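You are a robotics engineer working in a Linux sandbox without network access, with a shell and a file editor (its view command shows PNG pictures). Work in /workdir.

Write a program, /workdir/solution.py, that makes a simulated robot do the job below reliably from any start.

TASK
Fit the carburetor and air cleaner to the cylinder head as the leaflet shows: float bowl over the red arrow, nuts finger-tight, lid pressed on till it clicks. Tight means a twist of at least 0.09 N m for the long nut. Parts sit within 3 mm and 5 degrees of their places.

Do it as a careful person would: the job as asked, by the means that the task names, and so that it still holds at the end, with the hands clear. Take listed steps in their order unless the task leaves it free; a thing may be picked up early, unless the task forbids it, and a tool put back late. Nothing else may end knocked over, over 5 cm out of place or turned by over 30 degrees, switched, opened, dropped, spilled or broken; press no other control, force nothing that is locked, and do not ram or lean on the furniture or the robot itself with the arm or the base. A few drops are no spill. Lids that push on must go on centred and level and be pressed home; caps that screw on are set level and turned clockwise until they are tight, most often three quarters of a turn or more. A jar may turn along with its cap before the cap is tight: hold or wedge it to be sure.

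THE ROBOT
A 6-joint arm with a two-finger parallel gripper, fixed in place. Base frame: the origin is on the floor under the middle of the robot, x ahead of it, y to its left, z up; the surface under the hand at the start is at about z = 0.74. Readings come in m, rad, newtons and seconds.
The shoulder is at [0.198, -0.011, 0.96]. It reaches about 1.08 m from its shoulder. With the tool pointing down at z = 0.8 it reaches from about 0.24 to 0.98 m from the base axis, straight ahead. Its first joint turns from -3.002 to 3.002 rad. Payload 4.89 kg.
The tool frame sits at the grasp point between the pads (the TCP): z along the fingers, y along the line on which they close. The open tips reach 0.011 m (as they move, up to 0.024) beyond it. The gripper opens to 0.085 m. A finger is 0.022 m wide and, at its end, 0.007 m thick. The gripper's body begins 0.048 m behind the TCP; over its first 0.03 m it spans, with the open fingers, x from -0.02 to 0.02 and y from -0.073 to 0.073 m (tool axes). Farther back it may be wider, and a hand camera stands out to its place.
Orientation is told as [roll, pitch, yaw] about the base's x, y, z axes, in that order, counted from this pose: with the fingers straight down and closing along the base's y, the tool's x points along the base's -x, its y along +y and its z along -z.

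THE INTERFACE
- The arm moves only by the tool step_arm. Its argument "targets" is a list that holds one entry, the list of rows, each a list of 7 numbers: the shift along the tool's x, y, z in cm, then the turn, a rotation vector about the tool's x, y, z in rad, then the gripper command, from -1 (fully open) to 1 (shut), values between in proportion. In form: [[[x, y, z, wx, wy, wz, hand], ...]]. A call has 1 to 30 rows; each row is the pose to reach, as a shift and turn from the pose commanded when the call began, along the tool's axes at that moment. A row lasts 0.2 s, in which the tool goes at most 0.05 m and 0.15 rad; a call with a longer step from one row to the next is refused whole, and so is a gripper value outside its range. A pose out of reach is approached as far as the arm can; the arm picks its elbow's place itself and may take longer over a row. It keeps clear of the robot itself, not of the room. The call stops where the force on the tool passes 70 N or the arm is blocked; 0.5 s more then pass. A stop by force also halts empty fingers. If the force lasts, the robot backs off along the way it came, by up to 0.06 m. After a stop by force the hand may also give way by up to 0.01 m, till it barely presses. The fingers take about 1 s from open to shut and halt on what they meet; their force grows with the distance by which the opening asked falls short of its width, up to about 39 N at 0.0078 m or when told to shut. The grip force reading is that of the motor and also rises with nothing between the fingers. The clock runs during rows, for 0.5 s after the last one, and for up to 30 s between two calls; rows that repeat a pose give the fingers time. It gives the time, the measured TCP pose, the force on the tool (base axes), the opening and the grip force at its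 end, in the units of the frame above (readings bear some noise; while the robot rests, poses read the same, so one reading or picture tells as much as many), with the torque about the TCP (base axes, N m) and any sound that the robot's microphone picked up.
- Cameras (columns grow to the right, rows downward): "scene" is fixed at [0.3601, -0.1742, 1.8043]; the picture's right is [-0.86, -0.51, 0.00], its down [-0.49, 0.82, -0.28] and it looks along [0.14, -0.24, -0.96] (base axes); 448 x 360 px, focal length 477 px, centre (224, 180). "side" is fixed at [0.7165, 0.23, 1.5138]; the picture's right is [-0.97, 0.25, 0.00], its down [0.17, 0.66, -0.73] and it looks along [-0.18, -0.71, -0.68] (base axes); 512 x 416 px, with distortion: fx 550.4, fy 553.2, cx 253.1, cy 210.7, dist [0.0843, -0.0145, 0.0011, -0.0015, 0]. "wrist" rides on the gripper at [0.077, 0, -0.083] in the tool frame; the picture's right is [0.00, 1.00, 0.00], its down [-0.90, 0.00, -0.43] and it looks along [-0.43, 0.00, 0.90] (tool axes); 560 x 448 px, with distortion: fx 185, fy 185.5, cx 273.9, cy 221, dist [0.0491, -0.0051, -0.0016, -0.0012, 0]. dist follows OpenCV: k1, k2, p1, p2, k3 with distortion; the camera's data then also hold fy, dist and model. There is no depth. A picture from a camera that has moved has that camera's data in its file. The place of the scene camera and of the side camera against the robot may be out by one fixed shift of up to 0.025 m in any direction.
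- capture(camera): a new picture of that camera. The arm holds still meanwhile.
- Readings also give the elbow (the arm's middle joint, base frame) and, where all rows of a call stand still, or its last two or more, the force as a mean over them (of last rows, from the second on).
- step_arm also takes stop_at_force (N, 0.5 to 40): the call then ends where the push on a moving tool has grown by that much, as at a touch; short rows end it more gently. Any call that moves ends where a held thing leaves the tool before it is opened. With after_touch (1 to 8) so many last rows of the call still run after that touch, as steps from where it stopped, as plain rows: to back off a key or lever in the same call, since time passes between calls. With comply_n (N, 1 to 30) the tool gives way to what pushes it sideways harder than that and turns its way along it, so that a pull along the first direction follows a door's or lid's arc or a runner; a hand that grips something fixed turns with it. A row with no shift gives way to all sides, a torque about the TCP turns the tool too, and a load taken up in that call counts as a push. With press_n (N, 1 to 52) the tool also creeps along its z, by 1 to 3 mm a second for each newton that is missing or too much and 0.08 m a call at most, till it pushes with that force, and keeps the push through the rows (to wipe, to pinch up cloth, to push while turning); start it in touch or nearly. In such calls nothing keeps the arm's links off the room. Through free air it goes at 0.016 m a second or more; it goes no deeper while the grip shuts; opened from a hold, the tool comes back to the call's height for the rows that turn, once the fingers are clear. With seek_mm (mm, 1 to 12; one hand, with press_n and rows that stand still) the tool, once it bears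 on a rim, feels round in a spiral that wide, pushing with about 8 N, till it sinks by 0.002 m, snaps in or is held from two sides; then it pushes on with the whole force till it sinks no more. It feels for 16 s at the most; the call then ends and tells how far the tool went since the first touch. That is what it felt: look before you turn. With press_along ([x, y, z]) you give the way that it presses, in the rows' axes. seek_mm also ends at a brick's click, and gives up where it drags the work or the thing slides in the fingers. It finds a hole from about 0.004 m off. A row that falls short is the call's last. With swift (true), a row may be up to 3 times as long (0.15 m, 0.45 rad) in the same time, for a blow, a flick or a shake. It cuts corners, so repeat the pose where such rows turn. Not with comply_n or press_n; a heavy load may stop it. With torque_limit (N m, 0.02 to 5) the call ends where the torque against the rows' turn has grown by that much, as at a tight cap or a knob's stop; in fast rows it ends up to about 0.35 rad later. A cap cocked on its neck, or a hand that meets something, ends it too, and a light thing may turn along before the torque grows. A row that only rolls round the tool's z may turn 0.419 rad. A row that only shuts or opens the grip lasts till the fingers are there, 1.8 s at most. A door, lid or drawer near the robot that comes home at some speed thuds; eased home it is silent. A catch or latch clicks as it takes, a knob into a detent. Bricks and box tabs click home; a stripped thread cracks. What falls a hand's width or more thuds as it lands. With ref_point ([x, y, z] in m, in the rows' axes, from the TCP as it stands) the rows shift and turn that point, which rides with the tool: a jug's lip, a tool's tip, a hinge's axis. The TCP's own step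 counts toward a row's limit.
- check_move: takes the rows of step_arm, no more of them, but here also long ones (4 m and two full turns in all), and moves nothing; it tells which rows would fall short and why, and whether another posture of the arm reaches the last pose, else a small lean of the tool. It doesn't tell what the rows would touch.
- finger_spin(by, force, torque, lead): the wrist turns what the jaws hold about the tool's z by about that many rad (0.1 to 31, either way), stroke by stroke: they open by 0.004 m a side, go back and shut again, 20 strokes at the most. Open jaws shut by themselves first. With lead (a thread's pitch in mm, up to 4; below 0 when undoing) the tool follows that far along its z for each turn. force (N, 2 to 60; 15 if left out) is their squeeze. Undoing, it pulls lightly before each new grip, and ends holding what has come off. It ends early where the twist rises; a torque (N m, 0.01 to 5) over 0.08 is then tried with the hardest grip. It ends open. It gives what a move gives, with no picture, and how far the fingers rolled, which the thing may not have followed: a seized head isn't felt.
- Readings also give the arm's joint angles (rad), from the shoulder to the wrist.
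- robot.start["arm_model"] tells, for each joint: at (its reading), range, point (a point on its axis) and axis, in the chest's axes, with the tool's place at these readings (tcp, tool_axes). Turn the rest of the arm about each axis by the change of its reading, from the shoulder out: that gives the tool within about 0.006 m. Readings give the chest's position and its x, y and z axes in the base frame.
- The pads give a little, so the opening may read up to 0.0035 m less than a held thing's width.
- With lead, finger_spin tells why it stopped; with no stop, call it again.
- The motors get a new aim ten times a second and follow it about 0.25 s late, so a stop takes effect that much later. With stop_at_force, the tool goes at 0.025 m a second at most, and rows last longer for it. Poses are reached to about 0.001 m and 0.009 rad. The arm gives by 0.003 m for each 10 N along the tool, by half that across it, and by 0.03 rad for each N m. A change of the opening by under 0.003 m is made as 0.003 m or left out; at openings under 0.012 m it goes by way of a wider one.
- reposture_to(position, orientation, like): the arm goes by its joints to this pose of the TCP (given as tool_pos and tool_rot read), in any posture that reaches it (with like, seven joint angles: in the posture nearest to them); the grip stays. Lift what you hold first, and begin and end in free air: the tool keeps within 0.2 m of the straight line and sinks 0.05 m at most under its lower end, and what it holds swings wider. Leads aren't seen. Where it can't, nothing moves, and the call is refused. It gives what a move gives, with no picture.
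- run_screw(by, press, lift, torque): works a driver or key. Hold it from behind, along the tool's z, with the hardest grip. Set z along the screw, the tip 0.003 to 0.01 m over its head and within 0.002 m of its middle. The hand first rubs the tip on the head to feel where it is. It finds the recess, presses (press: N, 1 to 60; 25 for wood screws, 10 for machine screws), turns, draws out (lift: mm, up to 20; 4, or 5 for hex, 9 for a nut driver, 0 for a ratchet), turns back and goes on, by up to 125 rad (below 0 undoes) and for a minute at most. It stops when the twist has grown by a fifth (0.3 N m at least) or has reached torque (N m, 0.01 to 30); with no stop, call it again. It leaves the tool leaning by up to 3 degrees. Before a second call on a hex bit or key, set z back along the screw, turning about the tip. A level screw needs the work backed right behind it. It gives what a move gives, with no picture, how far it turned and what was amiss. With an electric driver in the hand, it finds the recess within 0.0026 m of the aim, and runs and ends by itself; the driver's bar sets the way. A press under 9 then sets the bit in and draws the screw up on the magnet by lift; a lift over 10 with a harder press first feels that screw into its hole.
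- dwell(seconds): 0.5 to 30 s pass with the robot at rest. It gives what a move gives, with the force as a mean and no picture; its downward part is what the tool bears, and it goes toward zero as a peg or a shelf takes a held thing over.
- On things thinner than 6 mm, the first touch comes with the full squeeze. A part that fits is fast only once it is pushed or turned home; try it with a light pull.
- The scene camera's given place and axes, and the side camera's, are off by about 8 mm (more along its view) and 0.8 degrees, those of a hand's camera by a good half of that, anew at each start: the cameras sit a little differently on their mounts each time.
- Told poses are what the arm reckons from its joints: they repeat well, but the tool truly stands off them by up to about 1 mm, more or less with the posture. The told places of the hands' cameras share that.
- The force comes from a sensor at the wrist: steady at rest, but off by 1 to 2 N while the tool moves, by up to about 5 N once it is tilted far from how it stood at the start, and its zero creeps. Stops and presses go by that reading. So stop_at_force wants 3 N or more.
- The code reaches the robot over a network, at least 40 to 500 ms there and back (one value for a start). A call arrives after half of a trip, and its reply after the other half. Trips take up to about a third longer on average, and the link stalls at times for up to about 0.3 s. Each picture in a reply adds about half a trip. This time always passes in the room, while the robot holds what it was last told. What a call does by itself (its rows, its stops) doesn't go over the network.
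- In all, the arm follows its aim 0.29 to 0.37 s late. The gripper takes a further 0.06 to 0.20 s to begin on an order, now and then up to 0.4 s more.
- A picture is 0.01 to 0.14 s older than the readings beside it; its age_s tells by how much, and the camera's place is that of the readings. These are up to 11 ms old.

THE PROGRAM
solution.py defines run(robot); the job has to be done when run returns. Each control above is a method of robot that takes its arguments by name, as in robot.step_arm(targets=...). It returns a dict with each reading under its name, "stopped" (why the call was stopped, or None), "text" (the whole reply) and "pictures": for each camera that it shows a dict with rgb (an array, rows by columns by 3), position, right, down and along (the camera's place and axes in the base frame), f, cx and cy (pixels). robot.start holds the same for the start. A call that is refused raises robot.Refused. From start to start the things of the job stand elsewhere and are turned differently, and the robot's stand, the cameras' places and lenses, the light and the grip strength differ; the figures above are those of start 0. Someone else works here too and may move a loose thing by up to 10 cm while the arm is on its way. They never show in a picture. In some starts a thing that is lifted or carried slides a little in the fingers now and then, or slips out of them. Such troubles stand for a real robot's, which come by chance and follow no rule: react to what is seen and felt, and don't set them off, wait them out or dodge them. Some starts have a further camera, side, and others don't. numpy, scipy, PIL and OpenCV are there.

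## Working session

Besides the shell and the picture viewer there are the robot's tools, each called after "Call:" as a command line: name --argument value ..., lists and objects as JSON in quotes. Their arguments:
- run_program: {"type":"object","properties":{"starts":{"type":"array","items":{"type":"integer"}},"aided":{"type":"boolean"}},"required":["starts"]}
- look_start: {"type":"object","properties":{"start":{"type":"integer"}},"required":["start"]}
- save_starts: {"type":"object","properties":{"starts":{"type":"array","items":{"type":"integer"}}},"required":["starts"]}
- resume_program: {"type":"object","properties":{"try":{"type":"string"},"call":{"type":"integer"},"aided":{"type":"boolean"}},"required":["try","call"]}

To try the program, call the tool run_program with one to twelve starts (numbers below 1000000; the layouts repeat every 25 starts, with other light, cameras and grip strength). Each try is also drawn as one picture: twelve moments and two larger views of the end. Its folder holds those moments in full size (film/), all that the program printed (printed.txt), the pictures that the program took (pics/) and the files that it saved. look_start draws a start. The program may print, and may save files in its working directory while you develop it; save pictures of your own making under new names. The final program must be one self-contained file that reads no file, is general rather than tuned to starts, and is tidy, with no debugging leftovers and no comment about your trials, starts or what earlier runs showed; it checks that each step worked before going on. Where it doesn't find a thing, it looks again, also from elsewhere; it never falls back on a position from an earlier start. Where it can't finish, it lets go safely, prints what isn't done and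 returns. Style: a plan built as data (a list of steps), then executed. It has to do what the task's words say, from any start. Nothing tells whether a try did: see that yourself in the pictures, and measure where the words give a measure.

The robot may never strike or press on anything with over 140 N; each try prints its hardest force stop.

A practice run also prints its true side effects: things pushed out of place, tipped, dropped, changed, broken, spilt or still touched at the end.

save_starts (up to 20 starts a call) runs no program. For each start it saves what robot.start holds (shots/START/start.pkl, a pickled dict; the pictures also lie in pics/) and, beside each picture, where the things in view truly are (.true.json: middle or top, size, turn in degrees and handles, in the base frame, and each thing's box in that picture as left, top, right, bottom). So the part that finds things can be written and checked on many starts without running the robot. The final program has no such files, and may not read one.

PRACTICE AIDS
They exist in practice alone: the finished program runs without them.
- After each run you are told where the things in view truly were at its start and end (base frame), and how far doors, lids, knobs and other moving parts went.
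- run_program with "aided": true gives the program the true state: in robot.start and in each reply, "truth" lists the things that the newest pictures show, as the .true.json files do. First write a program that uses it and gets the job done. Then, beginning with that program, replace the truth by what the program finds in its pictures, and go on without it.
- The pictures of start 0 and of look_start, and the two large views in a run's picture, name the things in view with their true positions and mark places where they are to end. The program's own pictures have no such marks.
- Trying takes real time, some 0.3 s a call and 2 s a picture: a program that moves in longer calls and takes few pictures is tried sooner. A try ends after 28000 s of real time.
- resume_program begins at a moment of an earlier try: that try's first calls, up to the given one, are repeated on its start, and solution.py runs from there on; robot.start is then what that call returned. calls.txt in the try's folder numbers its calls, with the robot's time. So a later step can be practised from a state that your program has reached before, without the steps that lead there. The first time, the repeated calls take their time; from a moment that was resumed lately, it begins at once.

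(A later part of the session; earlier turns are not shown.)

```bash
cd /workdir && ls && cat dev/build.sh && wc -l src/*.py solution.py
```

```text
__pycache__
dev
pics
runs
shots
solution.py
src
src_v1
src_v2
src_v3
src_v4
src_v5
src_v6
src_v7
start0
v
#!/bin/bash
cd /workdir; if [ "$1" = final ]; then cat src/[a-z]_*.py > solution.py; else cat src/[a-z]_*.py dev/dbg.py "$@" > solution.py; fi; python3 -m py_compile solution.py && wc -l solution.py
   134 src/a_head.py
   167 src/b_view.py
   338 src/c_model.py
   313 src/d_find.py
   160 src/e_arm.py
   150 src/f_plan.py
   702 src/g_job.py
  2073 solution.py
  4037 total
```

```bash
cd /workdir && cat src/a_head.py src/g_job.py
```

```text
"""Fits the carburetor and air cleaner to the cylinder head, in the order of the leaflet.

The hand camera is calibrated on the grain of the bench.  Edge models of the parts are then
found in its pictures.  PLAN lists the steps; each one looks at its part just before taking it,
measures it in the fingers, fits it, and checks the result.

Lengths are in metres, except in the part models, which are drawn in millimetres.  The frame of
a part has its origin in the middle of its underside, x along the two studs and the red arrow
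toward -y.
"""
from contextlib import suppress
from dataclasses import dataclass, replace
from functools import cache
from itertools import product

import cv2
import numpy as np
from scipy.optimize import least_squares
from scipy.spatial.transform import Rotation

MM = 0.001
BENCH_Z = 0.74
UP = np.array([0.0, 0.0, 1.0])
DOWN_AXES = np.diag([-1.0, 1.0, -1.0])      # the tool's axes at orientation [0, 0, 0]
CAMERA_IN_TOOL = np.array([0.0768, 0.0, -0.083])


class Trouble(Exception):
    """A move or a check did not work."""


class NoWay(Trouble):
    """A move was not begun, for want of room."""


class Lost(Trouble):
    """Trying again in the same way is not likely to help."""


# ---------------------------------------------------------------- geometry

def turn(vector):
    return Rotation.from_rotvec(vector).as_matrix()


def turn_z(angle):
    return turn(UP * angle)


def turn_of(matrix):
    return Rotation.from_matrix(matrix).as_rotvec()


def heading(angle):
    return np.array([np.cos(angle), np.sin(angle), 0.0])


def bearing(vector):
    return float(np.arctan2(vector[1], vector[0]))


def wrap(angle, period=2 * np.pi):
    return (angle + period / 2) % period - period / 2


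def unit(vectors):
    return vectors / np.maximum(np.linalg.norm(vectors, axis=-1, keepdims=True), 1e-12)


def at_height(point, z):
    return np.array([point[0], point[1], z])


def tool_axes(yaw, lean=0.0):
    """Fingers down, then leaned so that they point along the heading `yaw`, away from the camera."""
    return turn_z(yaw) @ turn([0.0, -lean, 0.0]) @ DOWN_AXES


@dataclass
class Pose:
    p: np.ndarray
    R: np.ndarray

    @staticmethod
    def flat(point, yaw):
        return Pose(np.array(point, float), turn_z(yaw))

    def __call__(self, points):
        return np.asarray(points) @ self.R.T + self.p

    def __matmul__(self, other):
        return Pose(self(other.p), self.R @ other.R)

    def inverse(self):
        return Pose(-self.R.T @ self.p, self.R.T)

    def shifted(self, by):
        return Pose(self.p + by, self.R)

    def gap_to(self, other):
        """The distance and the angle between two poses."""
        return np.linalg.norm(other.p - self.p), np.linalg.norm(turn_of(self.R.T @ other.R))

    def near(self, other, distance, angle):
        return bool(np.all(np.array(self.gap_to(other)) < (distance, angle)))

    @property
    def yaw(self):
        return bearing(self.R[:, 0])

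    @property
    def tilt(self):
        return float(np.arccos(np.clip(self.R[2, 2], -1, 1)))


def gap(things, points):
    """For each point, its distance from the nearest of these things; below zero within one."""
    return np.min([thing.distance(points) for thing in things], 0)


ORIGIN = Pose.flat((0, 0, 0), 0)
HALF_TURN = Pose.flat((0, 0, 0), np.pi)


def lean_of(tool):
    return float(np.arccos(np.clip(-tool.R[2, 2], -1, 1)))


def tip_reach(opening):
    """How far the fingertips stand out beyond the TCP."""
    return float(np.interp(opening, [0.015, 0.03, 0.045, 0.06, 0.072, 0.085],
                           [0.0243, 0.0237, 0.0221, 0.0191, 0.0159, 0.0113]))


# ---------------------------------------------------------------- the plan

@dataclass(eq=False)
class Step:
    model: Model
    seat: float                 # mm over the bench: where its underside comes to rest when set on
    entry: float                # mm: where its underside meets the studs or the lip that guide it
    x: float = 0.0              # mm along the studs
    on_base: bool = False       # guided by the lip of the air cleaner base
    foot: float = -5.0          # mm: in its place, its edges up to this height are hidden, or blend with others
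    finish: str = ""            # what is done once it is set on


PLAN = [
    Step(PORT_GASKET, PORT_Z, STUD_TIP_Z),
    Step(INSULATOR, 65.5, STUD_TIP_Z),
    Step(CARB_GASKET, 79.5, STUD_TIP_Z),
    Step(CARBURETOR, 81, STUD_TIP_Z),
    Step(SPACER, 133, STUD_TIP_Z),
    Step(BASE, 137, STUD_TIP_Z),
    Step(NUT, 147.8, STUD_TIP_Z, x=-STUD_X, finish="tighten"),
    Step(NUT, 147.8, STUD_TIP_Z, x=STUD_X, finish="tighten"),
    Step(FILTER, 141, 149, on_base=True, foot=12),
    Step(FOAM, 169, 177, foot=5),
    Step(LID, 142.5, 149, on_base=True, finish="press"),
]
BASE_STEP = PLAN[5]
FLOOR_Z = 141                   # mm: the floor of the base, on which the nuts and the lid end
HEAD_BODY = slice(1, 4)         # of the head's blocks; a fallen part may lie on its plate or hang on its studs
HOVER = 0.045
LIKE = 0.3                      # a likeness above this shows a thing that is expected there
NUT_TORQUE = 0.16
TRIES = 14
NUT_STANDS = [(0.09, -1.5, 0.4), (0.09, 1.5, 0.4), (0.09, 0, 0.4)]        # views: distance, swing, slant
FALLEN_STANDS = [(0.14, -1.3, 0.4), (0.14, 1.3, 0.4), (0.14, 0, 0)]
ACROSS = np.arange(-0.54, 0.55, 0.18)
SWEEPS = [[(0.68, 1.0, ACROSS, 0.0), (0.46, 0.98, ACROSS[::-1], 0.0)],          # rows of views over the whole bench
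          [(0.4, 1.0, ACROSS, -1.2), (0.66, 1.04, ACROSS[::-1], 1.2)]]
FEELING = 0.9 * MM * np.array([(0, 0), (0, 0), (1, 0), (-1, 0), (0, 1), (0, -1), (1, 1), (-1, -1), (1, -1), (-1, 1),
                               (2, 0), (-2, 0), (0, 2), (0, -2)]) @ [X, Y]      # offsets tried where a part catches
MISFITS = [Pose(MM * np.array([x, y, z]), turn([roll, pitch, 0])) for x, y, z, roll, pitch in
           [(x, y, 0, 0, 0) for x, y in product((0, -5, 5, -10, 10), (0, -5, 5))]
           + [(0, 0, 4, roll, pitch) for roll, pitch in ((0.16, 0), (-0.16, 0), (0, 0.07), (0, -0.07))]
           + [(0, 0, z, 0, 0) for z in (4, 8, 12, 16)]]
NUT_MISFITS = [NUT_LYING @ Pose.flat(UP * z * MM, yaw) @ end @ NUT_LYING.inverse()
               for z, yaw, end in product((0, 3, 6), (0, -0.35, 0.35), (ORIGIN, NUT_ON_HEAD))]


@dataclass
class Hold:
    """A part in the fingers."""
    step: Step
    grasp: Grasp
    pads: Pose                  # in the tool frame: where the pads met the part; it goes along if the part slides
    part: Pose                  # in the frame `pads`
    outline: Edges              # in the frame `pads`: what the hand camera saw of the part when it was gripped

    @property
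    def pose(self):
        return self.pads @ self.part


# ---------------------------------------------------------------- the job

class Job:
    def __init__(self, robot):
        self.hand = Hand(robot)
        scene = robot.start["pictures"]["scene"]
        along = np.array(scene["along"])
        self.middle = scene["position"] + along * (BENCH_Z - scene["position"][2]) / along[2]
        self.z = BENCH_Z
        self.bench = None       # its colour
        self.head = None
        self.base = None        # the air cleaner base's pose under the nuts
        self.fixed = []         # blocks of what stays in place
        self.leaflet = []       # those of them that are the leaflet
        self.places = {}        # step: where its part was last seen
        self.stands = {}        # step: its part's place on the gasket stand
        self.fallen = set()     # steps whose parts may not lie right side up
        self.done = []
        self.hold = None
        self.tried = []         # tool poses at which the fingers did not get their part
        self.area = None        # the part of the bench that the job's things stood on
        self.foreign = None     # where other things stand, and all that is far from the area

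    # ---- moving

    def blocks(self, without=None):
        return self.fixed + [piece.at(pose) for step, pose in self.places.items() if step is not without
                             for piece in step.model.bulk]

    def room(self, tool, opening, blocks, rise=HOVER, approach=UP):
        """The least clearance on the way down to this pose; none if it is out of reach."""
        if not (reachable(tool) and reachable(tool.shifted(approach * rise))):
            return 0.0
        least = np.inf
        for shift in np.outer((0, 0.025, 0.05, 0.075, 0.1), approach):
            if least > 0:
                least = min(least, clearance(tool.shifted(shift), opening, blocks, self.z + 0.006))
        return least

    def travel(self, goal, opening=None):
        hand = self.hand
        step = self.hold and self.hold.step
        blocks, points = self.blocks(step), self.hold.pose(step.model.points) if step else None
        widest = max(hand.opening, opening or 0)
        stops = route(hand.pose, goal, lambda tool: clearance(tool, widest, blocks, self.z, points))
        for stop in stops:
            if not hand.pose.near(stop, 0.002, 0.02):
                hand.move(stop)
            hand.asked = opening or hand.asked

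    def view(self, point, distance, swing=0.0, slant=0.0):
        blocks = self.blocks()
        for tool in viewpoints(point, distance, swing, slant):
            headroom = 0.016 if self.foreign.distance(tool.p) > 0.08 else 0.065
            if (reachable(tool, 0.805) and clearance(tool, FULL_OPENING, blocks, self.z) > 0.012
                    and lowest(finger_balls(FULL_OPENING), tool) > self.z + headroom):
                with suppress(NoWay):
                    self.travel(tool, FULL_OPENING)
                    return self.hand.look()
        raise Trouble("there is no place to look from")

    # ---- looking

    def sweep(self, radius, z, offsets, swing=0.0):
        """Pictures from a row of places across the bench."""
        ahead, views = bearing(self.middle), []
        for offset in offsets:
            tool = Pose(turn_z(ahead) @ [radius, offset, z], tool_axes(ahead + swing))
            if reachable(tool, 0.805) and clearance(tool, FULL_OPENING, self.blocks(), self.z) > 0.012:
                with suppress(NoWay):
                    self.travel(tool, FULL_OPENING)
                    views.append(self.hand.look())
        return views

    def whole_bench(self):
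        return Sheet(self.middle + heading(bearing(self.middle)) * 0.04, 0.42, 0.7, 0.002, bearing(self.middle))

    def survey(self):
        """Calibrates the hand camera, and finds the head, the leaflet and the parts."""
        hand, ahead = self.hand, bearing(self.middle)
        radius = np.clip(np.hypot(*self.middle[:2]), 0.6, 0.72)
        views = self.sweep(radius, 1.04, (-0.36, -0.18, 0, 0.18, 0.36))
        focus = heading(ahead) * (radius - 0.1) + UP * BENCH_Z
        for swing, lean, height in ((1.45, 0, 0.3), (0, -0.5, 0.34), (-1.45, 0, 0.3), (0, 0.3, 0.3)):
            axes = tool_axes(ahead + swing, lean)
            sight = axes @ [-np.sin(0.3), 0, np.cos(0.3)]
            place = focus + sight * height / sight[2] - axes @ CAMERA_IN_TOOL
            self.travel(Pose(at_height(place, max(place[2], 0.97)), axes))
            views.append(hand.look())
        hand.fix, self.z = calibrate(views[1:4] + views[5:], focus + heading(ahead) * 0.1)
        for view in views:
            view.correct(hand.fix)
        self.bench = bench_colour(views[:5], self.middle, self.z)
        sheet, level = self.whole_bench(), ORIGIN.shifted(UP * self.z)
        head = spot(HEAD, [level], views, sheet, self.bench, LYING)[0]
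        if head.like < LIKE / 2:
            others = self.sweep(radius - 0.15, 1.04, (0.4, 0.13, -0.13, -0.4), 0.8)
            head = spot(HEAD, [level], others, sheet, self.bench, LYING)[0]
        if head.like < LIKE / 2:
            raise Trouble("the cylinder head was not found")
        self.head, self.fixed = head.pose, [piece.at(head.pose) for piece in HEAD.bulk]
        for score, pose in search(LEAFLET, level, views, sheet, self.bench):
            behind_head = pose.R[:, 1] @ heading(ahead) > 0 and pose.inverse()(self.head.p)[1] < -0.08
            if score > 0.4 and behind_head and not self.leaflet:
                self.leaflet = [piece.at(pose) for piece in LEAFLET.bulk]
        self.fixed += self.leaflet
        self.note_places([step for step in PLAN if step.model is not NUT], views)
        self.stands = {step: pose for step, pose in self.places.items() if pose.p[2] > self.z + 0.008}
        self.fixed += [STAND.at(pose) for pose in self.stands.values()]
        self.chart(views)
        self.note_places([step for step in PLAN if step.model is NUT], views)
        close = [self.view(self.head(UP * STUD_TIP_Z * MM), 0.14, swing) for swing in (-1.4, 1.4, 0)]
        head = sighting(HEAD, self.head, close, self.bench, LYING)
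        if head.like < LIKE:
            raise Trouble("the cylinder head could not be measured")
        self.head = head.pose

    def note_places(self, steps, views):
        for step in steps:
            for guess in self.locate(step, views)[:1]:
                self.places[step] = guess

    def chart(self, views):
        """Maps the area of the job's things, and what else stands on the bench that is larger than a nut."""
        sheet = Sheet(self.middle, 0.6, 0.9, 0.004, bearing(self.middle))
        points = sheet.point(sheet.cells, self.z + 0.005)
        hull = cv2.convexHull(sheet.cell([pose.p for pose in (self.head, *self.places.values())]))
        self.area = Region(sheet, cv2.fillConvexPoly(np.zeros(points.shape[:2], np.uint8), hull, 1) > 0)
        others = not_bench(views, sheet, self.z, self.bench) & (gap(self.blocks(), points) > 0.03)
        _, labels, sizes, _ = cv2.connectedComponentsWithStats(np.uint8(others))
        others &= sizes[labels, cv2.CC_STAT_AREA] > 30
        self.foreign = Region(sheet, others | (self.area.distance(points) > 0.42))

    def sight(self, step, views, sheet, heights=(), props=(0.4,), slanted=()):
        """Sightings of the step's part on the sheet: on the bench, its stand, or things of these heights."""
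        model = step.model
        if step in self.fallen:
            lies = [lie.shifted(UP * self.z) for lie in model.lies(props)]
            lies += [lie.shifted(UP * z) for lie in model.lies(props[1::2]) for z in heights
                     if model is NUT or abs(lie.R[2, 2]) > 0.87]
            slack, avoid = LOOSE, self.leaflet + self.fixed[HEAD_BODY]
        else:
            lies, slack, avoid = [ORIGIN.shifted(UP * self.z)], LYING, self.fixed[:len(HEAD.bulk)]
        lies += [ORIGIN.shifted(UP * (self.z + model.rest))] * bool(model.rest)
        avoid = [OutOfReach, *([self.foreign, *self.blocks(step)] if model is NUT else avoid)]
        supports = [BENCH.at(ORIGIN.shifted(UP * self.z)), *self.blocks(step)]
        return spot(model, lies, views, sheet, self.bench, slack, avoid, supports, slanted)

    def locate(self, step, views):
< truncated lines 346-535 >
...  def way_out(self, step, top, opening):
        """A tool pose on the top of the step's part, and a motion along the bench that brings both into the open."""
        model, pose, blocks = step.model, self.places[step], self.blocks(step)
        points, options = pose(model.points) + UP * 0.004, grasps(model, 0.0006, False)
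        tools = [tool for tool in fingertips_on(top + UP * 0.003, opening) if self.room(tool, opening, blocks) > 0.001]

        def gaps(motion):
            return np.array([piece.distance(motion(points)).min() for piece in blocks])

        least = np.minimum(gaps(ORIGIN), 0.005) - 0.002
        goals = [point for point in self.bare_places(step, top, 0.025) if 0.025 < np.hypot(*(point - top)[:2]) < 0.2]
        for point, turned in product(goals, (0, 0.8, -0.8, 1.5)):
            motions = [Pose.flat(top + share * at_height(point - top, 0), share * turned) @ Pose.flat(-top, 0)
                       for share in np.linspace(0.1, 1, 10)]
            if all((gaps(motion) > least).all() for motion in motions):
                if self.choose(step, Pose.flat(point, pose.yaw + turned), options):
                    for tool in tools:
                        if all(reachable(motion @ tool) and clearance(motion @ tool, opening, blocks, self.z) > 0.001
                               for motion in motions):
                            return tool, motions[-1]
        raise Lost("it cannot be reached")

    # ---- handling

    def still_there(self, step, distance, angle):
        """Looks at the part from where the hand is, and tells whether it lies as it was noted."""
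        before = self.places[step]
        seen = sighting(step.model, before, [self.hand.look()], self.bench, LYING if before.tilt < 0.08 else TUMBLED)
        if seen.like > LIKE:
            self.places[step] = seen.pose
        return seen.like > LIKE / 2 and seen.pose.near(before, distance, angle)

    def drag(self, step):
        """Draws a part that cannot be gripped where it lies into the open, with the fingertips on its top."""
        hand, model, pose = self.hand, step.model, self.places[step]
        opening, top = 0.004 if model is NUT else 0.02, at_height(pose(model.centre), pose(model.corners)[:, 2].max())
        tool, motion = self.way_out(step, top, opening)
        self.travel(tool.shifted(UP * 0.015), opening)
        self.fallen.add(step)
        self.tried.clear()
        if not hand.move(tool, 0.003, touch=4):
            hand.creep(tool.shifted(UP * (self.z - top[2] - 0.005)))
        hand.follow([hand.aim.shifted(-UP * 0.002)] * 3)
        hand.move(motion @ hand.aim, 0.005, touch=15)
        self.places[step] = motion @ pose
        hand.rise(HOVER)

    def take(self, step, grasp):
        hand, model = self.hand, step.model
        approach = self.places[step].R @ grasp.approach
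        self.travel((self.places[step] @ grasp.tool).shifted(approach * HOVER), grasp.opening)
        if not self.still_there(step, 0.006, 0.15):
            raise Trouble("it is no longer where it was seen")
        tool = self.places[step] @ grasp.tool
        self.tried.append(tool)
        touched = hand.move(tool.shifted(approach * 0.006), 0.004, touch=5) or hand.creep(tool)
        if (touched and not hand.pose.near(tool, 0.0025, 0.05)) or not self.still_there(step, 0.003, 0.1):
            hand.move(tool.shifted(approach * HOVER), 0.012)
            raise Trouble("it is no longer where it was seen")
        if grasp.skims:
            hand.creep(tool.shifted(-UP * 0.005))
            hand.follow([hand.aim.shifted(-UP * 0.002)] * 3)
        hand.grip(grasp.width - model.squeeze)
        if not hand.gripping:
            hand.grip(grasp.opening)
            raise Trouble("the fingers missed it")
        self.tried.clear()
        if step in self.stands and step not in self.fallen:
            self.stands[step] = self.places[step]
        view, pads = hand.look(), Pose.flat(UP * (tip_reach(hand.opening) - 0.004), 0)
        edges = model.edges.narrowed(hand.opening / grasp.width) if model.soft else model.edges
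        gripped = fit(edges, self.places[step], [view], GRIPPED)[0]
        held = grasp.tool.inverse().shifted(hand.pose.inverse()(gripped(grasp.tool.p)) * [1, 0, 1])
        outline = traced(edges, hand.pose @ held, view, hand.pose @ pads)
        self.hold, hand.carrying = Hold(step, grasp, pads, pads.inverse() @ held, outline), True
        self.lift(HOVER)
        if grasp.fits:
            self.measure_hold()

    def lift(self, least):
        """Raises the held part; from the head, till it is clear of the studs."""
        step = self.hold.step
        points = (self.head.inverse() @ self.hand.pose @ self.hold.pose)(step.model.points)
        on_head = np.hypot(*points[:, :2].T).min() < 0.035
        self.hand.rise(max(least, on_head * (MM * self.clear_height(step) - points[:, 2].min())))

    def let_go(self):
        hand, hold = self.hand, self.hold
        self.places[hold.step] = hand.pose @ hold.pose
        self.hold, hand.carrying = None, False
        hand.grip(hold.grasp.width + 0.011)

    def set_down(self, step):
        """Puts the held part on a free place of the bench, as upright as the hand can."""
        hand, hold = self.hand, self.hold
        place = self.free_place(step, hold.pose)
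        tool = place @ hold.pose.inverse()
        self.travel(tool.shifted(UP * HOVER))
        if not hand.move(tool.shifted(UP * 0.005), 0.003, touch=4):
            hand.creep(tool.shifted(-UP * 0.001), touch=3)
        self.let_go()
        if place.tilt > 0.01:
            self.fallen.add(step)
            self.places[step] = Pose.flat(at_height(place(step.model.centre), self.z), place.yaw)
            hand.move(hand.aim.shifted(0.01 * UP - 0.025 * tool.R[:, 2]), 0.008)
        hand.rise(HOVER)

    def set_on(self, step):
        """Brings the held part over its place, feels it onto its guides, lowers it and lets go."""
        hand = self.hand
        choice = self.best_goal(step, self.hold.pose, self.hold.grasp.opening)
        if choice is None:
            raise Trouble("it sits badly in the fingers")
        goal, clear = choice[1], self.clear_height(step)
        self.travel(self.tool_at(step, goal, clear))
        goal = self.feel_past(step, goal, step.entry, clear, FEELING)
        if step.seat < SHOULDER_Z - 6:
            goal = self.feel_past(step, goal, SHOULDER_Z, SHOULDER_Z + 6, 0.7 * FEELING)
        self.lower(step, goal)
        self.let_go()
        hand.rise(max(0.03, self.head.p[2] + MM * (clear + 30) - hand.pose.p[2]))

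    def tool_at(self, step, goal, z):
        """The tool's pose that has the held part over its goal, with the underside at height z (mm)."""
        return goal.shifted(UP * MM * (z - step.seat)) @ self.hold.pose.inverse()

    def feel_past(self, step, goal, z, retreat, offsets):
        """Feels the held part down past an edge at height z (mm).  Gives the goal, as far aside as that took."""
        hand = self.hand
        for attempt, aside in enumerate(offsets @ self.head.R.T):
            shifted = goal.shifted(aside)
            if attempt:
                hand.move(Pose(at_height(hand.aim.p, self.tool_at(step, goal, retreat).p[2]), hand.aim.R), 0.005)
            if attempt or z == step.entry:
                held = self.measure_hold()
                if self.room_to_set(step, goal, held, self.hold.grasp.opening, self.blocks(step)) < -0.002:
                    raise Trouble("it sits badly in the fingers")
            above = self.tool_at(step, shifted, min(z + 7, retreat - 2))
            hand.move(above.shifted(UP * max(0, hand.aim.p[2] - above.p[2])), touch=8)
            touched = hand.move(above, 0.002, touch=4) or hand.creep(self.tool_at(step, shifted, z - 5))
            if not touched or hand.pose.p[2] < self.tool_at(step, goal, step.seat + 1.5).p[2]:
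                return shifted
        raise Trouble("it does not go on")

    def lower(self, step, goal):
        """Slides the held part down its guides, and eases it sideways where it catches."""
        hand = self.hand
        for aside in 0.7 * FEELING @ self.head.R.T:
            end = self.release_pose(step, goal.shifted(aside), self.hold.pose)
            height = hand.aim.p[2] - end.p[2]
            hand.move(end.shifted(UP * height), 0.002, touch=8)
            if height < 0.006 or not hand.move(end.shifted(UP * 0.004), 0.002, touch=5):
                hand.creep(end)
            unfelt = step.on_base or step.model.soft        # such a part may tip or slide without a push that is felt
            held = self.measure_hold() if unfelt else self.hold.pose
            if hand.pose.p[2] < self.release_pose(step, goal, held).p[2] + 0.002:
                return
            hand.rise(0.003)

    def on_stack(self, step):
        """Whether the step's part was last seen, or let go, over its place."""
        if step not in self.places:
            return False
        offset = self.places[step](step.model.centre) - self.seat(step).p
        return np.hypot(*offset[:2]) < 0.03 and offset[2] > -0.02

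    def seated(self, step, z):
        """Looks whether the part is in its place with its underside at height z (mm), and notes its pose."""
        model, released = step.model, self.places[step]
        expected = min(self.goals(step), key=lambda goal: goal.gap_to(released)[1]).shifted(UP * MM * (z - step.seat))
        self.places[step] = expected
        offsets, upright = (NUT_MISFITS, NUT_LYING) if model is NUT else (MISFITS, ORIGIN)
        offsets = offsets + [expected.inverse() @ released] + list(() if model is NUT else model.alikes)
        top, found = at_height(expected.p, expected(model.points)[:, 2].max()), None
        for swings in ((-0.9, 0.9), (1.5, 0, -1.5)):
            views = [self.view(top, 0.15, swing, 0.4) for swing in swings]
            pose, share = best_fit(model.edges.above(step.foot), expected, offsets, views, STACKED, 0.06)
            if share * np.sqrt(colour_match(model, pose, views, self.bench)) < (NUT.like if model is NUT else LIKE):
                continue
            self.places[step] = found = pose
            error = (expected @ upright).inverse() @ pose @ upright
            straight = error.tilt < 0.15 if model is NUT else error.tilt < 0.05 and abs(error.yaw) < 0.07
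            if straight and np.hypot(*error.p[:2]) < 0.002 and abs(error.p[2]) < 0.0026:
                if model is NUT:
                    self.base = fit(BASE.edges, self.base or self.seat(BASE_STEP), views, LEVEL)[0]
                return True
        self.places[step] = found or Pose.flat(at_height(expected.p, self.z), 0)
        self.fallen.add(step)
        return False

    def tighten(self, step):
        hand = self.hand
        nut = self.places[step] @ NUT_LYING
        ahead = bearing(nut.p - SHOULDER)
        across_flats = tool_axes(ahead + wrap(nut.yaw - ahead, np.pi / 3))
        tool = Pose(self.seat(step)(UP * (0.007 + tip_reach(0.012))), across_flats)
        self.travel(tool.shifted(UP * 0.025), 0.024)
        hand.move(tool.shifted(UP * 0.008), 0.004, touch=5)
        hand.creep(tool)
        for _ in range(6):
            hand.order("finger_spin", by=31, torque=NUT_TORQUE, lead=1.0)
            hand.asked = hand.opening
            if "twist" in hand.reply["text"]:
                break
        else:
            raise Trouble("it does not get tight")
        hand.grip(0.024)
        hand.rise(0.035)

    def press(self, step):
        hand = self.hand
        top = self.places[step](UP * step.model.points[:, 2].max())
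        tool = Pose(top + UP * tip_reach(0.03), tool_axes(self.head.yaw + np.pi / 2))
        self.travel(tool.shifted(UP * 0.02), 0.03)
        hand.move(tool.shifted(-UP * 0.008), 0.001, touch=4)
        for force in (20, 35, 50, 52):
            hand.follow([hand.aim] * 10, press_n=force)
            if "heard" in hand.reply["text"]:
                break
        else:
            hand.rise(0.04)
            raise Trouble("it does not click")
        hand.rise(0.04)

    def recover(self, step, trouble):
        """Gets the hand empty and clear after a trouble."""
        print(f"{step.model.name}: {trouble}")
        hand = self.hand
        for _ in range(3):
            with suppress(Trouble):
                if self.hold:
                    self.fallen.add(step)
                    hand.grip(hand.asked)
                if self.hold and hand.gripping:
                    self.lift(0.015)
                    self.set_down(step)
        with suppress(Trouble):
            if self.hold and hand.gripping:
                hand.move(Pose(at_height(hand.aim.p, self.z), hand.aim.R), 0.002, touch=4)
        if self.hold:
            self.let_go()
            if not self.on_stack(step):
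                self.places[step] = Pose.flat(at_height(self.places[step](step.model.centre), self.z), 0)
        for straighten in (0.0, 0.4):
            with suppress(Trouble):
                hand.rise(0.03, straighten)
                break

    def finish(self, step):
        """Tightens or presses a part that is set on.  Tells whether it then is home."""
        for _ in range(3):
            try:
                getattr(self, step.finish)(step)
                if self.seated(step, FLOOR_Z):
                    return True
            except Trouble as trouble:
                self.recover(step, trouble)
            if not self.on_stack(step):
                return False
        raise Lost("it does not go home")

    def advance(self, step):
        """Takes the step's part and sets it on; or, where that cannot be done at once, brings it to a better place."""
        if not self.on_stack(step):
            self.find(step)
        grasp = self.grasp_for(step, self.places[step])
        if grasp is None or len(self.tried) > 2:
            self.drag(step)
        else:
            self.take(step, grasp)
            (self.set_on if grasp.fits else self.set_down)(step)

    def carry_out(self, step):
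        """Works on a step till its part is seen in its place."""
        losses = 0
        for _ in range(TRIES):
            try:
                if not (self.on_stack(step) and self.seated(step, step.seat)):
                    self.advance(step)
                elif not step.finish or self.finish(step):
                    return
            except Trouble as trouble:
                self.recover(step, trouble)
                losses += isinstance(trouble, Lost)
            if losses > 1:
                break
        raise Trouble(f"the {step.model.name} could not be fitted")

    def run(self):
        self.survey()
        for step in PLAN:
            self.carry_out(step)
            self.done.append(step)
            print(f"{step.model.name}: fitted")


def run(robot):
    job = Job(robot)
    try:
        job.run()
    except Trouble as trouble:
        print(f"Stopped: {trouble}.  Not done: {', '.join(step.model.name for step in PLAN if step not in job.done)}.")
```

```bash
cd /workdir && sed -n 208,405p src/g_job.py
```

```text
        supports = [BENCH.at(ORIGIN.shifted(UP * self.z)), *self.blocks(step)]
        return spot(model, lies, views, sheet, self.bench, slack, avoid, supports, slanted)

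    def locate(self, step, views):
        """Where on the bench the step's part may be, as well as pictures from afar can tell, the likeliest first."""
        if step.model is NUT:
            specks = bright_specks(views, self.whole_bench(), self.z + 0.009)
            specks = specks[gap([OutOfReach, self.foreign, *self.blocks(step)], specks) > 0.008]
            return [Pose.flat(at_height(speck, self.z), 0) for speck in specks[:3]]
        return [seen.pose for seen in self.sight(step, views, self.whole_bench())[:2] if seen.like > LIKE / 2]

    def look_at(self, step):
        """Looks closely at a part that should lie right side up where it was seen, and notes its pose."""
        model, middle = step.model, at_height(self.places[step](step.model.centre), self.z)
        stands = NUT_STANDS if model is NUT else [(0.15, 1.3)] * (not model.symmetric) + [(0.15, 0)]
        seen = self.sight(step, [self.view(middle, *stand) for stand in stands], Sheet(middle, 0.09, 0.09, 0.001))[0]
        if seen.like > model.like:
            self.places[step] = seen.pose
        return seen.like > model.like

    def supports(self, step, point, radius):
        """The heights of what the step's part may have come to lie on, within this radius of a point."""
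        tops = [piece.points()[:, 2].max() for piece in self.blocks(step)
                if piece.half[:2].min() > 0.012 and piece.distance(at_height(point, piece.pose.p[2])) < radius]
        if np.hypot(*(point - self.head.p)[:2]) < 0.04:         # it may hang on the studs
            tops += [self.seat(step, z).p[2] for z in np.arange(STUD_TIP_Z, step.seat, -13)]
        return {round(z / 0.003) * 0.003 for z in tops if z < self.z + 0.2}

    def look_round(self, step, guess, radius):
        """Looks for the step's part round this pose, however it may lie.  Gives its likeness and its pose."""
        model, small = step.model, step.model is NUT
        self.places[step] = guess
        middle, pitch = guess(model.centre), 0.001 if small else 0.002
        over_head = np.hypot(*(middle - self.head.p)[:2]) < 0.04
        point = at_height(middle, self.seat(step).p[2] if over_head else self.z)
        wide = [self.view(point, 0.17 if small else 0.23, swing) for swing in (-1.3, 1.3, 0)]
        seen = self.sight(step, wide, Sheet(middle, radius, radius, pitch), self.supports(step, middle, 0.1))[0]
        if seen.like < 0.6 * model.like_fallen:
            return 0.0, guess
        self.places[step], middle = seen.pose, seen.pose(model.centre)
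        close = [self.view(middle, *stand) for stand in (NUT_STANDS if small else FALLEN_STANDS)]
        views, slanted = (close, []) if small else (wide + close[2:], close[:2])
        heights = self.supports(step, middle, 0.02)
        seen = self.sight(step, views, Sheet(middle, 0.08, 0.08, pitch), heights, (0.22, 0.45, 0.7), slanted)[0]
        pose = seen.pose
        if (abs(pose.R[2, 0]) < 0.25) if small else (pose.tilt < 0.08):
            z = min({self.z, self.z + model.rest, *heights}, key=lambda z: abs(z - pose(model.corners)[:, 2].min()))
            level = Pose.flat(at_height(pose(model.centre), z), pose.yaw) @ model.resting(np.eye(3))
            pose = fit(model.edges, level, views, LYING if z == self.z else RAISED)[0]
        return seen.like, pose

    def find(self, step):
        """Looks where the part was last seen, then round about, then all over the bench."""
        if step.model is NUT:           # it mostly falls on its side, as it lay at first
            self.fallen.discard(step)
        with suppress(Trouble):
            if step in self.places and step not in self.fallen and self.look_at(step):
                return
        self.fallen.add(step)
        like, pose = 0.0, self.places.get(step)
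        for radius, guess in self.guesses(step):
            with suppress(Trouble):
                like, pose = max((like, pose), self.look_round(step, guess, radius), key=lambda entry: entry[0])
            if like > step.model.like_sure:
                break
        if pose:
            self.places[step] = pose
        if like < step.model.like_fallen:
            raise Lost("it was not found")

    def guesses(self, step):
        """Poses round which to look for the step's part, each with how far round."""
        if step in self.places:
            yield 0.17 if step.model is NUT else 0.21, self.places[step]
        for rows in SWEEPS:
            for guess in self.locate(step, [view for row in rows for view in self.sweep(*row)]):
                yield 0.09, guess

    def measure_hold(self):
        """Looks whether the part has slid in the fingers, and gives its pose in the tool frame."""
        hold, hand = self.hold, self.hand
        view = hand.look()
        before = hand.pose @ hold.pads
        pads, share = (stayed if hold.step.model is NUT else followed)(hold.outline, before, view)
        if share < 0.3 or not hand.gripping:
            raise Trouble("it is not seen where it was gripped")
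        hold.pads = hand.pose.inverse() @ pads
        return hold.pose

    # ---- choosing

    def seat(self, step, z=None):
        frame = Pose.flat(at_height(self.base.p, self.head.p[2]), self.base.yaw) if step.on_base else self.head
        return frame @ Pose.flat(MM * np.array([step.x, 0, z or step.seat]), 0)

    def goals(self, step):
        """The poses in which the part is in its place."""
        if step.model is NUT:
            turns = [Pose.flat((0, 0, 0), yaw) for yaw in np.arange(24) * np.pi / 12]
            return [self.seat(step) @ turned @ NUT_LYING.inverse() for turned in turns]
        return [self.seat(step), self.seat(step) @ HALF_TURN][:1 + step.model.symmetric]

    def release_pose(self, step, goal, held):
        """As low as the hand can bring the part, before its fingers meet the stack or its palm the studs."""
        tool = goal @ held.inverse()
        stack = self.head.p[2] + MM * (FLOOR_Z if step.finish else step.seat)
        return tool.shifted(UP * max(0, stack + 0.0007 - lowest(finger_balls(self.hand.opening), tool),
                                     self.head.p[2] + MM * (STUD_TIP_Z - 30) - tool.p[2]))

    def room_to_set(self, step, goal, held, opening, blocks):
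        tool = self.release_pose(step, goal, held)
        rise = (goal @ held.inverse()).p[2] + MM * (self.clear_height(step) - step.seat) - tool.p[2]
        return self.room(tool.shifted(UP * 0.002), opening, blocks, rise)

    def hidden_over(self, step, goal, held, blocks):
        """Whether something stands between the hand camera and the held part while that hovers over its goal."""
        part = goal.shifted(UP * MM * (self.clear_height(step) - step.seat))
        sight_line = np.linspace((part @ held.inverse())(CAMERA_IN_TOOL), part(step.model.centre), 50)
        return gap(blocks, sight_line).min() < 0.004

    def best_goal(self, step, held, opening):
        """The cost and the pose of the best way to set on a part that is held like this, or None."""
        blocks, found = self.blocks(step), []
        for goal in self.goals(step):
            tool = self.release_pose(step, goal, held)
            if (lean_of(tool) < (1.3 if step.model is NUT else 0.56)
                    and self.room_to_set(step, goal, held, opening, blocks) > 0.001):
                cost = 0.4 * lean_of(tool) ** 2 + strain(tool) + 0.8 * self.hidden_over(step, goal, held, blocks)
                found.append((cost, goal))
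        return min(found, key=lambda entry: entry[0], default=None)

    def clear_height(self, step):
        """In mm: the height at which the part's underside passes over all that is on the head."""
        tops = [self.places[other](other.model.points)[:, 2].max() for other in self.done]
        return max([STUD_TIP_Z] + [(top - self.head.p[2]) / MM for top in tops]) + 12

    def choose(self, step, pose, options, must_fit=False):
        """The best of these grasps on the part at this pose: one that can set it on, else one that can move it."""
        blocks, best = self.blocks(step), (np.inf, None)
        for grasp in options:
            if grasp.cost > best[0]:
                break
            if must_fit and not grasp.fits:
                continue
            tool = pose @ grasp.tool
            room = self.room(tool, grasp.opening, blocks, HOVER, pose.R @ grasp.approach)
            if room > (0.012 if must_fit else 0.001):
                goal = grasp.fits and self.best_goal(step, grasp.tool.inverse(), grasp.opening)
                if goal or not must_fit:
                    cost = (grasp.cost + (goal[0] if goal else 2.0) + strain(tool) + 150 * max(0, 0.005 - room)
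                            + sum(tool.near(other, 0.003, 0.05) for other in self.tried))
                    best = min(best, (cost, replace(grasp, fits=bool(goal), cost=cost)), key=lambda entry: entry[0])
        return best[1]

    def grasp_for(self, step, pose):
        """The best grasp on the step's part at this pose, or None."""
        floor = self.z + 0.0006
        for far in (False, True) if pose.tilt < 0.08 else ():
            grasp = self.choose(step, pose, grasps(step.model, floor - pose.p[2], far))
            if grasp:
                return grasp
        return self.choose(step, pose, rescues(step.model, pose, floor + 0.0006))

    def bare_places(self, step, near, margin):
        """Points of the bench with room for the step's part, the nearest first."""
        sheet = Sheet(self.middle, 0.5, 0.5, 0.02)
        points = sheet.point(sheet.cells, self.z).reshape(-1, 3)
        size = np.linalg.norm(step.model.points[:, :2], axis=1).max() + margin
        radii = np.linalg.norm((points - SHOULDER)[:, :2], axis=1)
        points = points[(radii > 0.4) & (radii < 0.84) & (self.area.distance(points) < 0.06)
                        & (gap([self.foreign, *self.blocks(step)], points) > size)]
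        return points[np.argsort(np.linalg.norm(points - near, axis=1))]

    def free_place(self, step, held):
        """A pose in which the held part can be set down, and from which it can be taken well."""
        model, here, blocks, opening = step.model, self.hand.pose @ held, self.blocks(step), self.hold.grasp.opening
        stands = [stand @ end for stand in self.stands.values() for end in (ORIGIN, HALF_TURN)
                  if model.rest and gap(blocks, stand(UP * 0.001)) > 0.001]
        rooms = [self.room(stand.shifted(UP * 0.003) @ held.inverse(), opening, blocks) for stand in stands]
        if max(rooms, default=0) > 0:
            return stands[np.argmax(rooms)]
        options, turns = grasps(model, 0.0006, False), sorted(np.arange(-6, 6) * np.pi / 6, key=abs)
        for margin, dearest in ((0.02, 0.95 if model is NUT else 0.15), (0.005, np.inf), (-0.02, np.inf)):
            points = self.bare_places(step, here.p, margin)
            for stance, point, turned in product(list(stances(model, held, self.hold.grasp.width))[:3], points, turns):
                level = Pose.flat(point, here.yaw + turned)
                if (gap(blocks, level(model.points)).min() > 0.01
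                        and self.room(level @ stance @ held.inverse(), opening, blocks) > 0.004):
                    grasp = self.choose(step, level, options, must_fit=True)
                    if grasp and grasp.cost < dearest:
                        return level @ stance
        raise Trouble("there is no free place to set it down")

    def way_out(self, step, top, opening):
        """A tool pose on the top of the step's part, and a motion along the bench that brings both into the open."""
        model, pose, blocks = step.model, self.places[step], self.blocks(step)
        points, options = pose(model.points) + UP * 0.004, grasps(model, 0.0006, False)
        tools = [tool for tool in fingertips_on(top + UP * 0.003, opening) if self.room(tool, opening, blocks) > 0.001]
```

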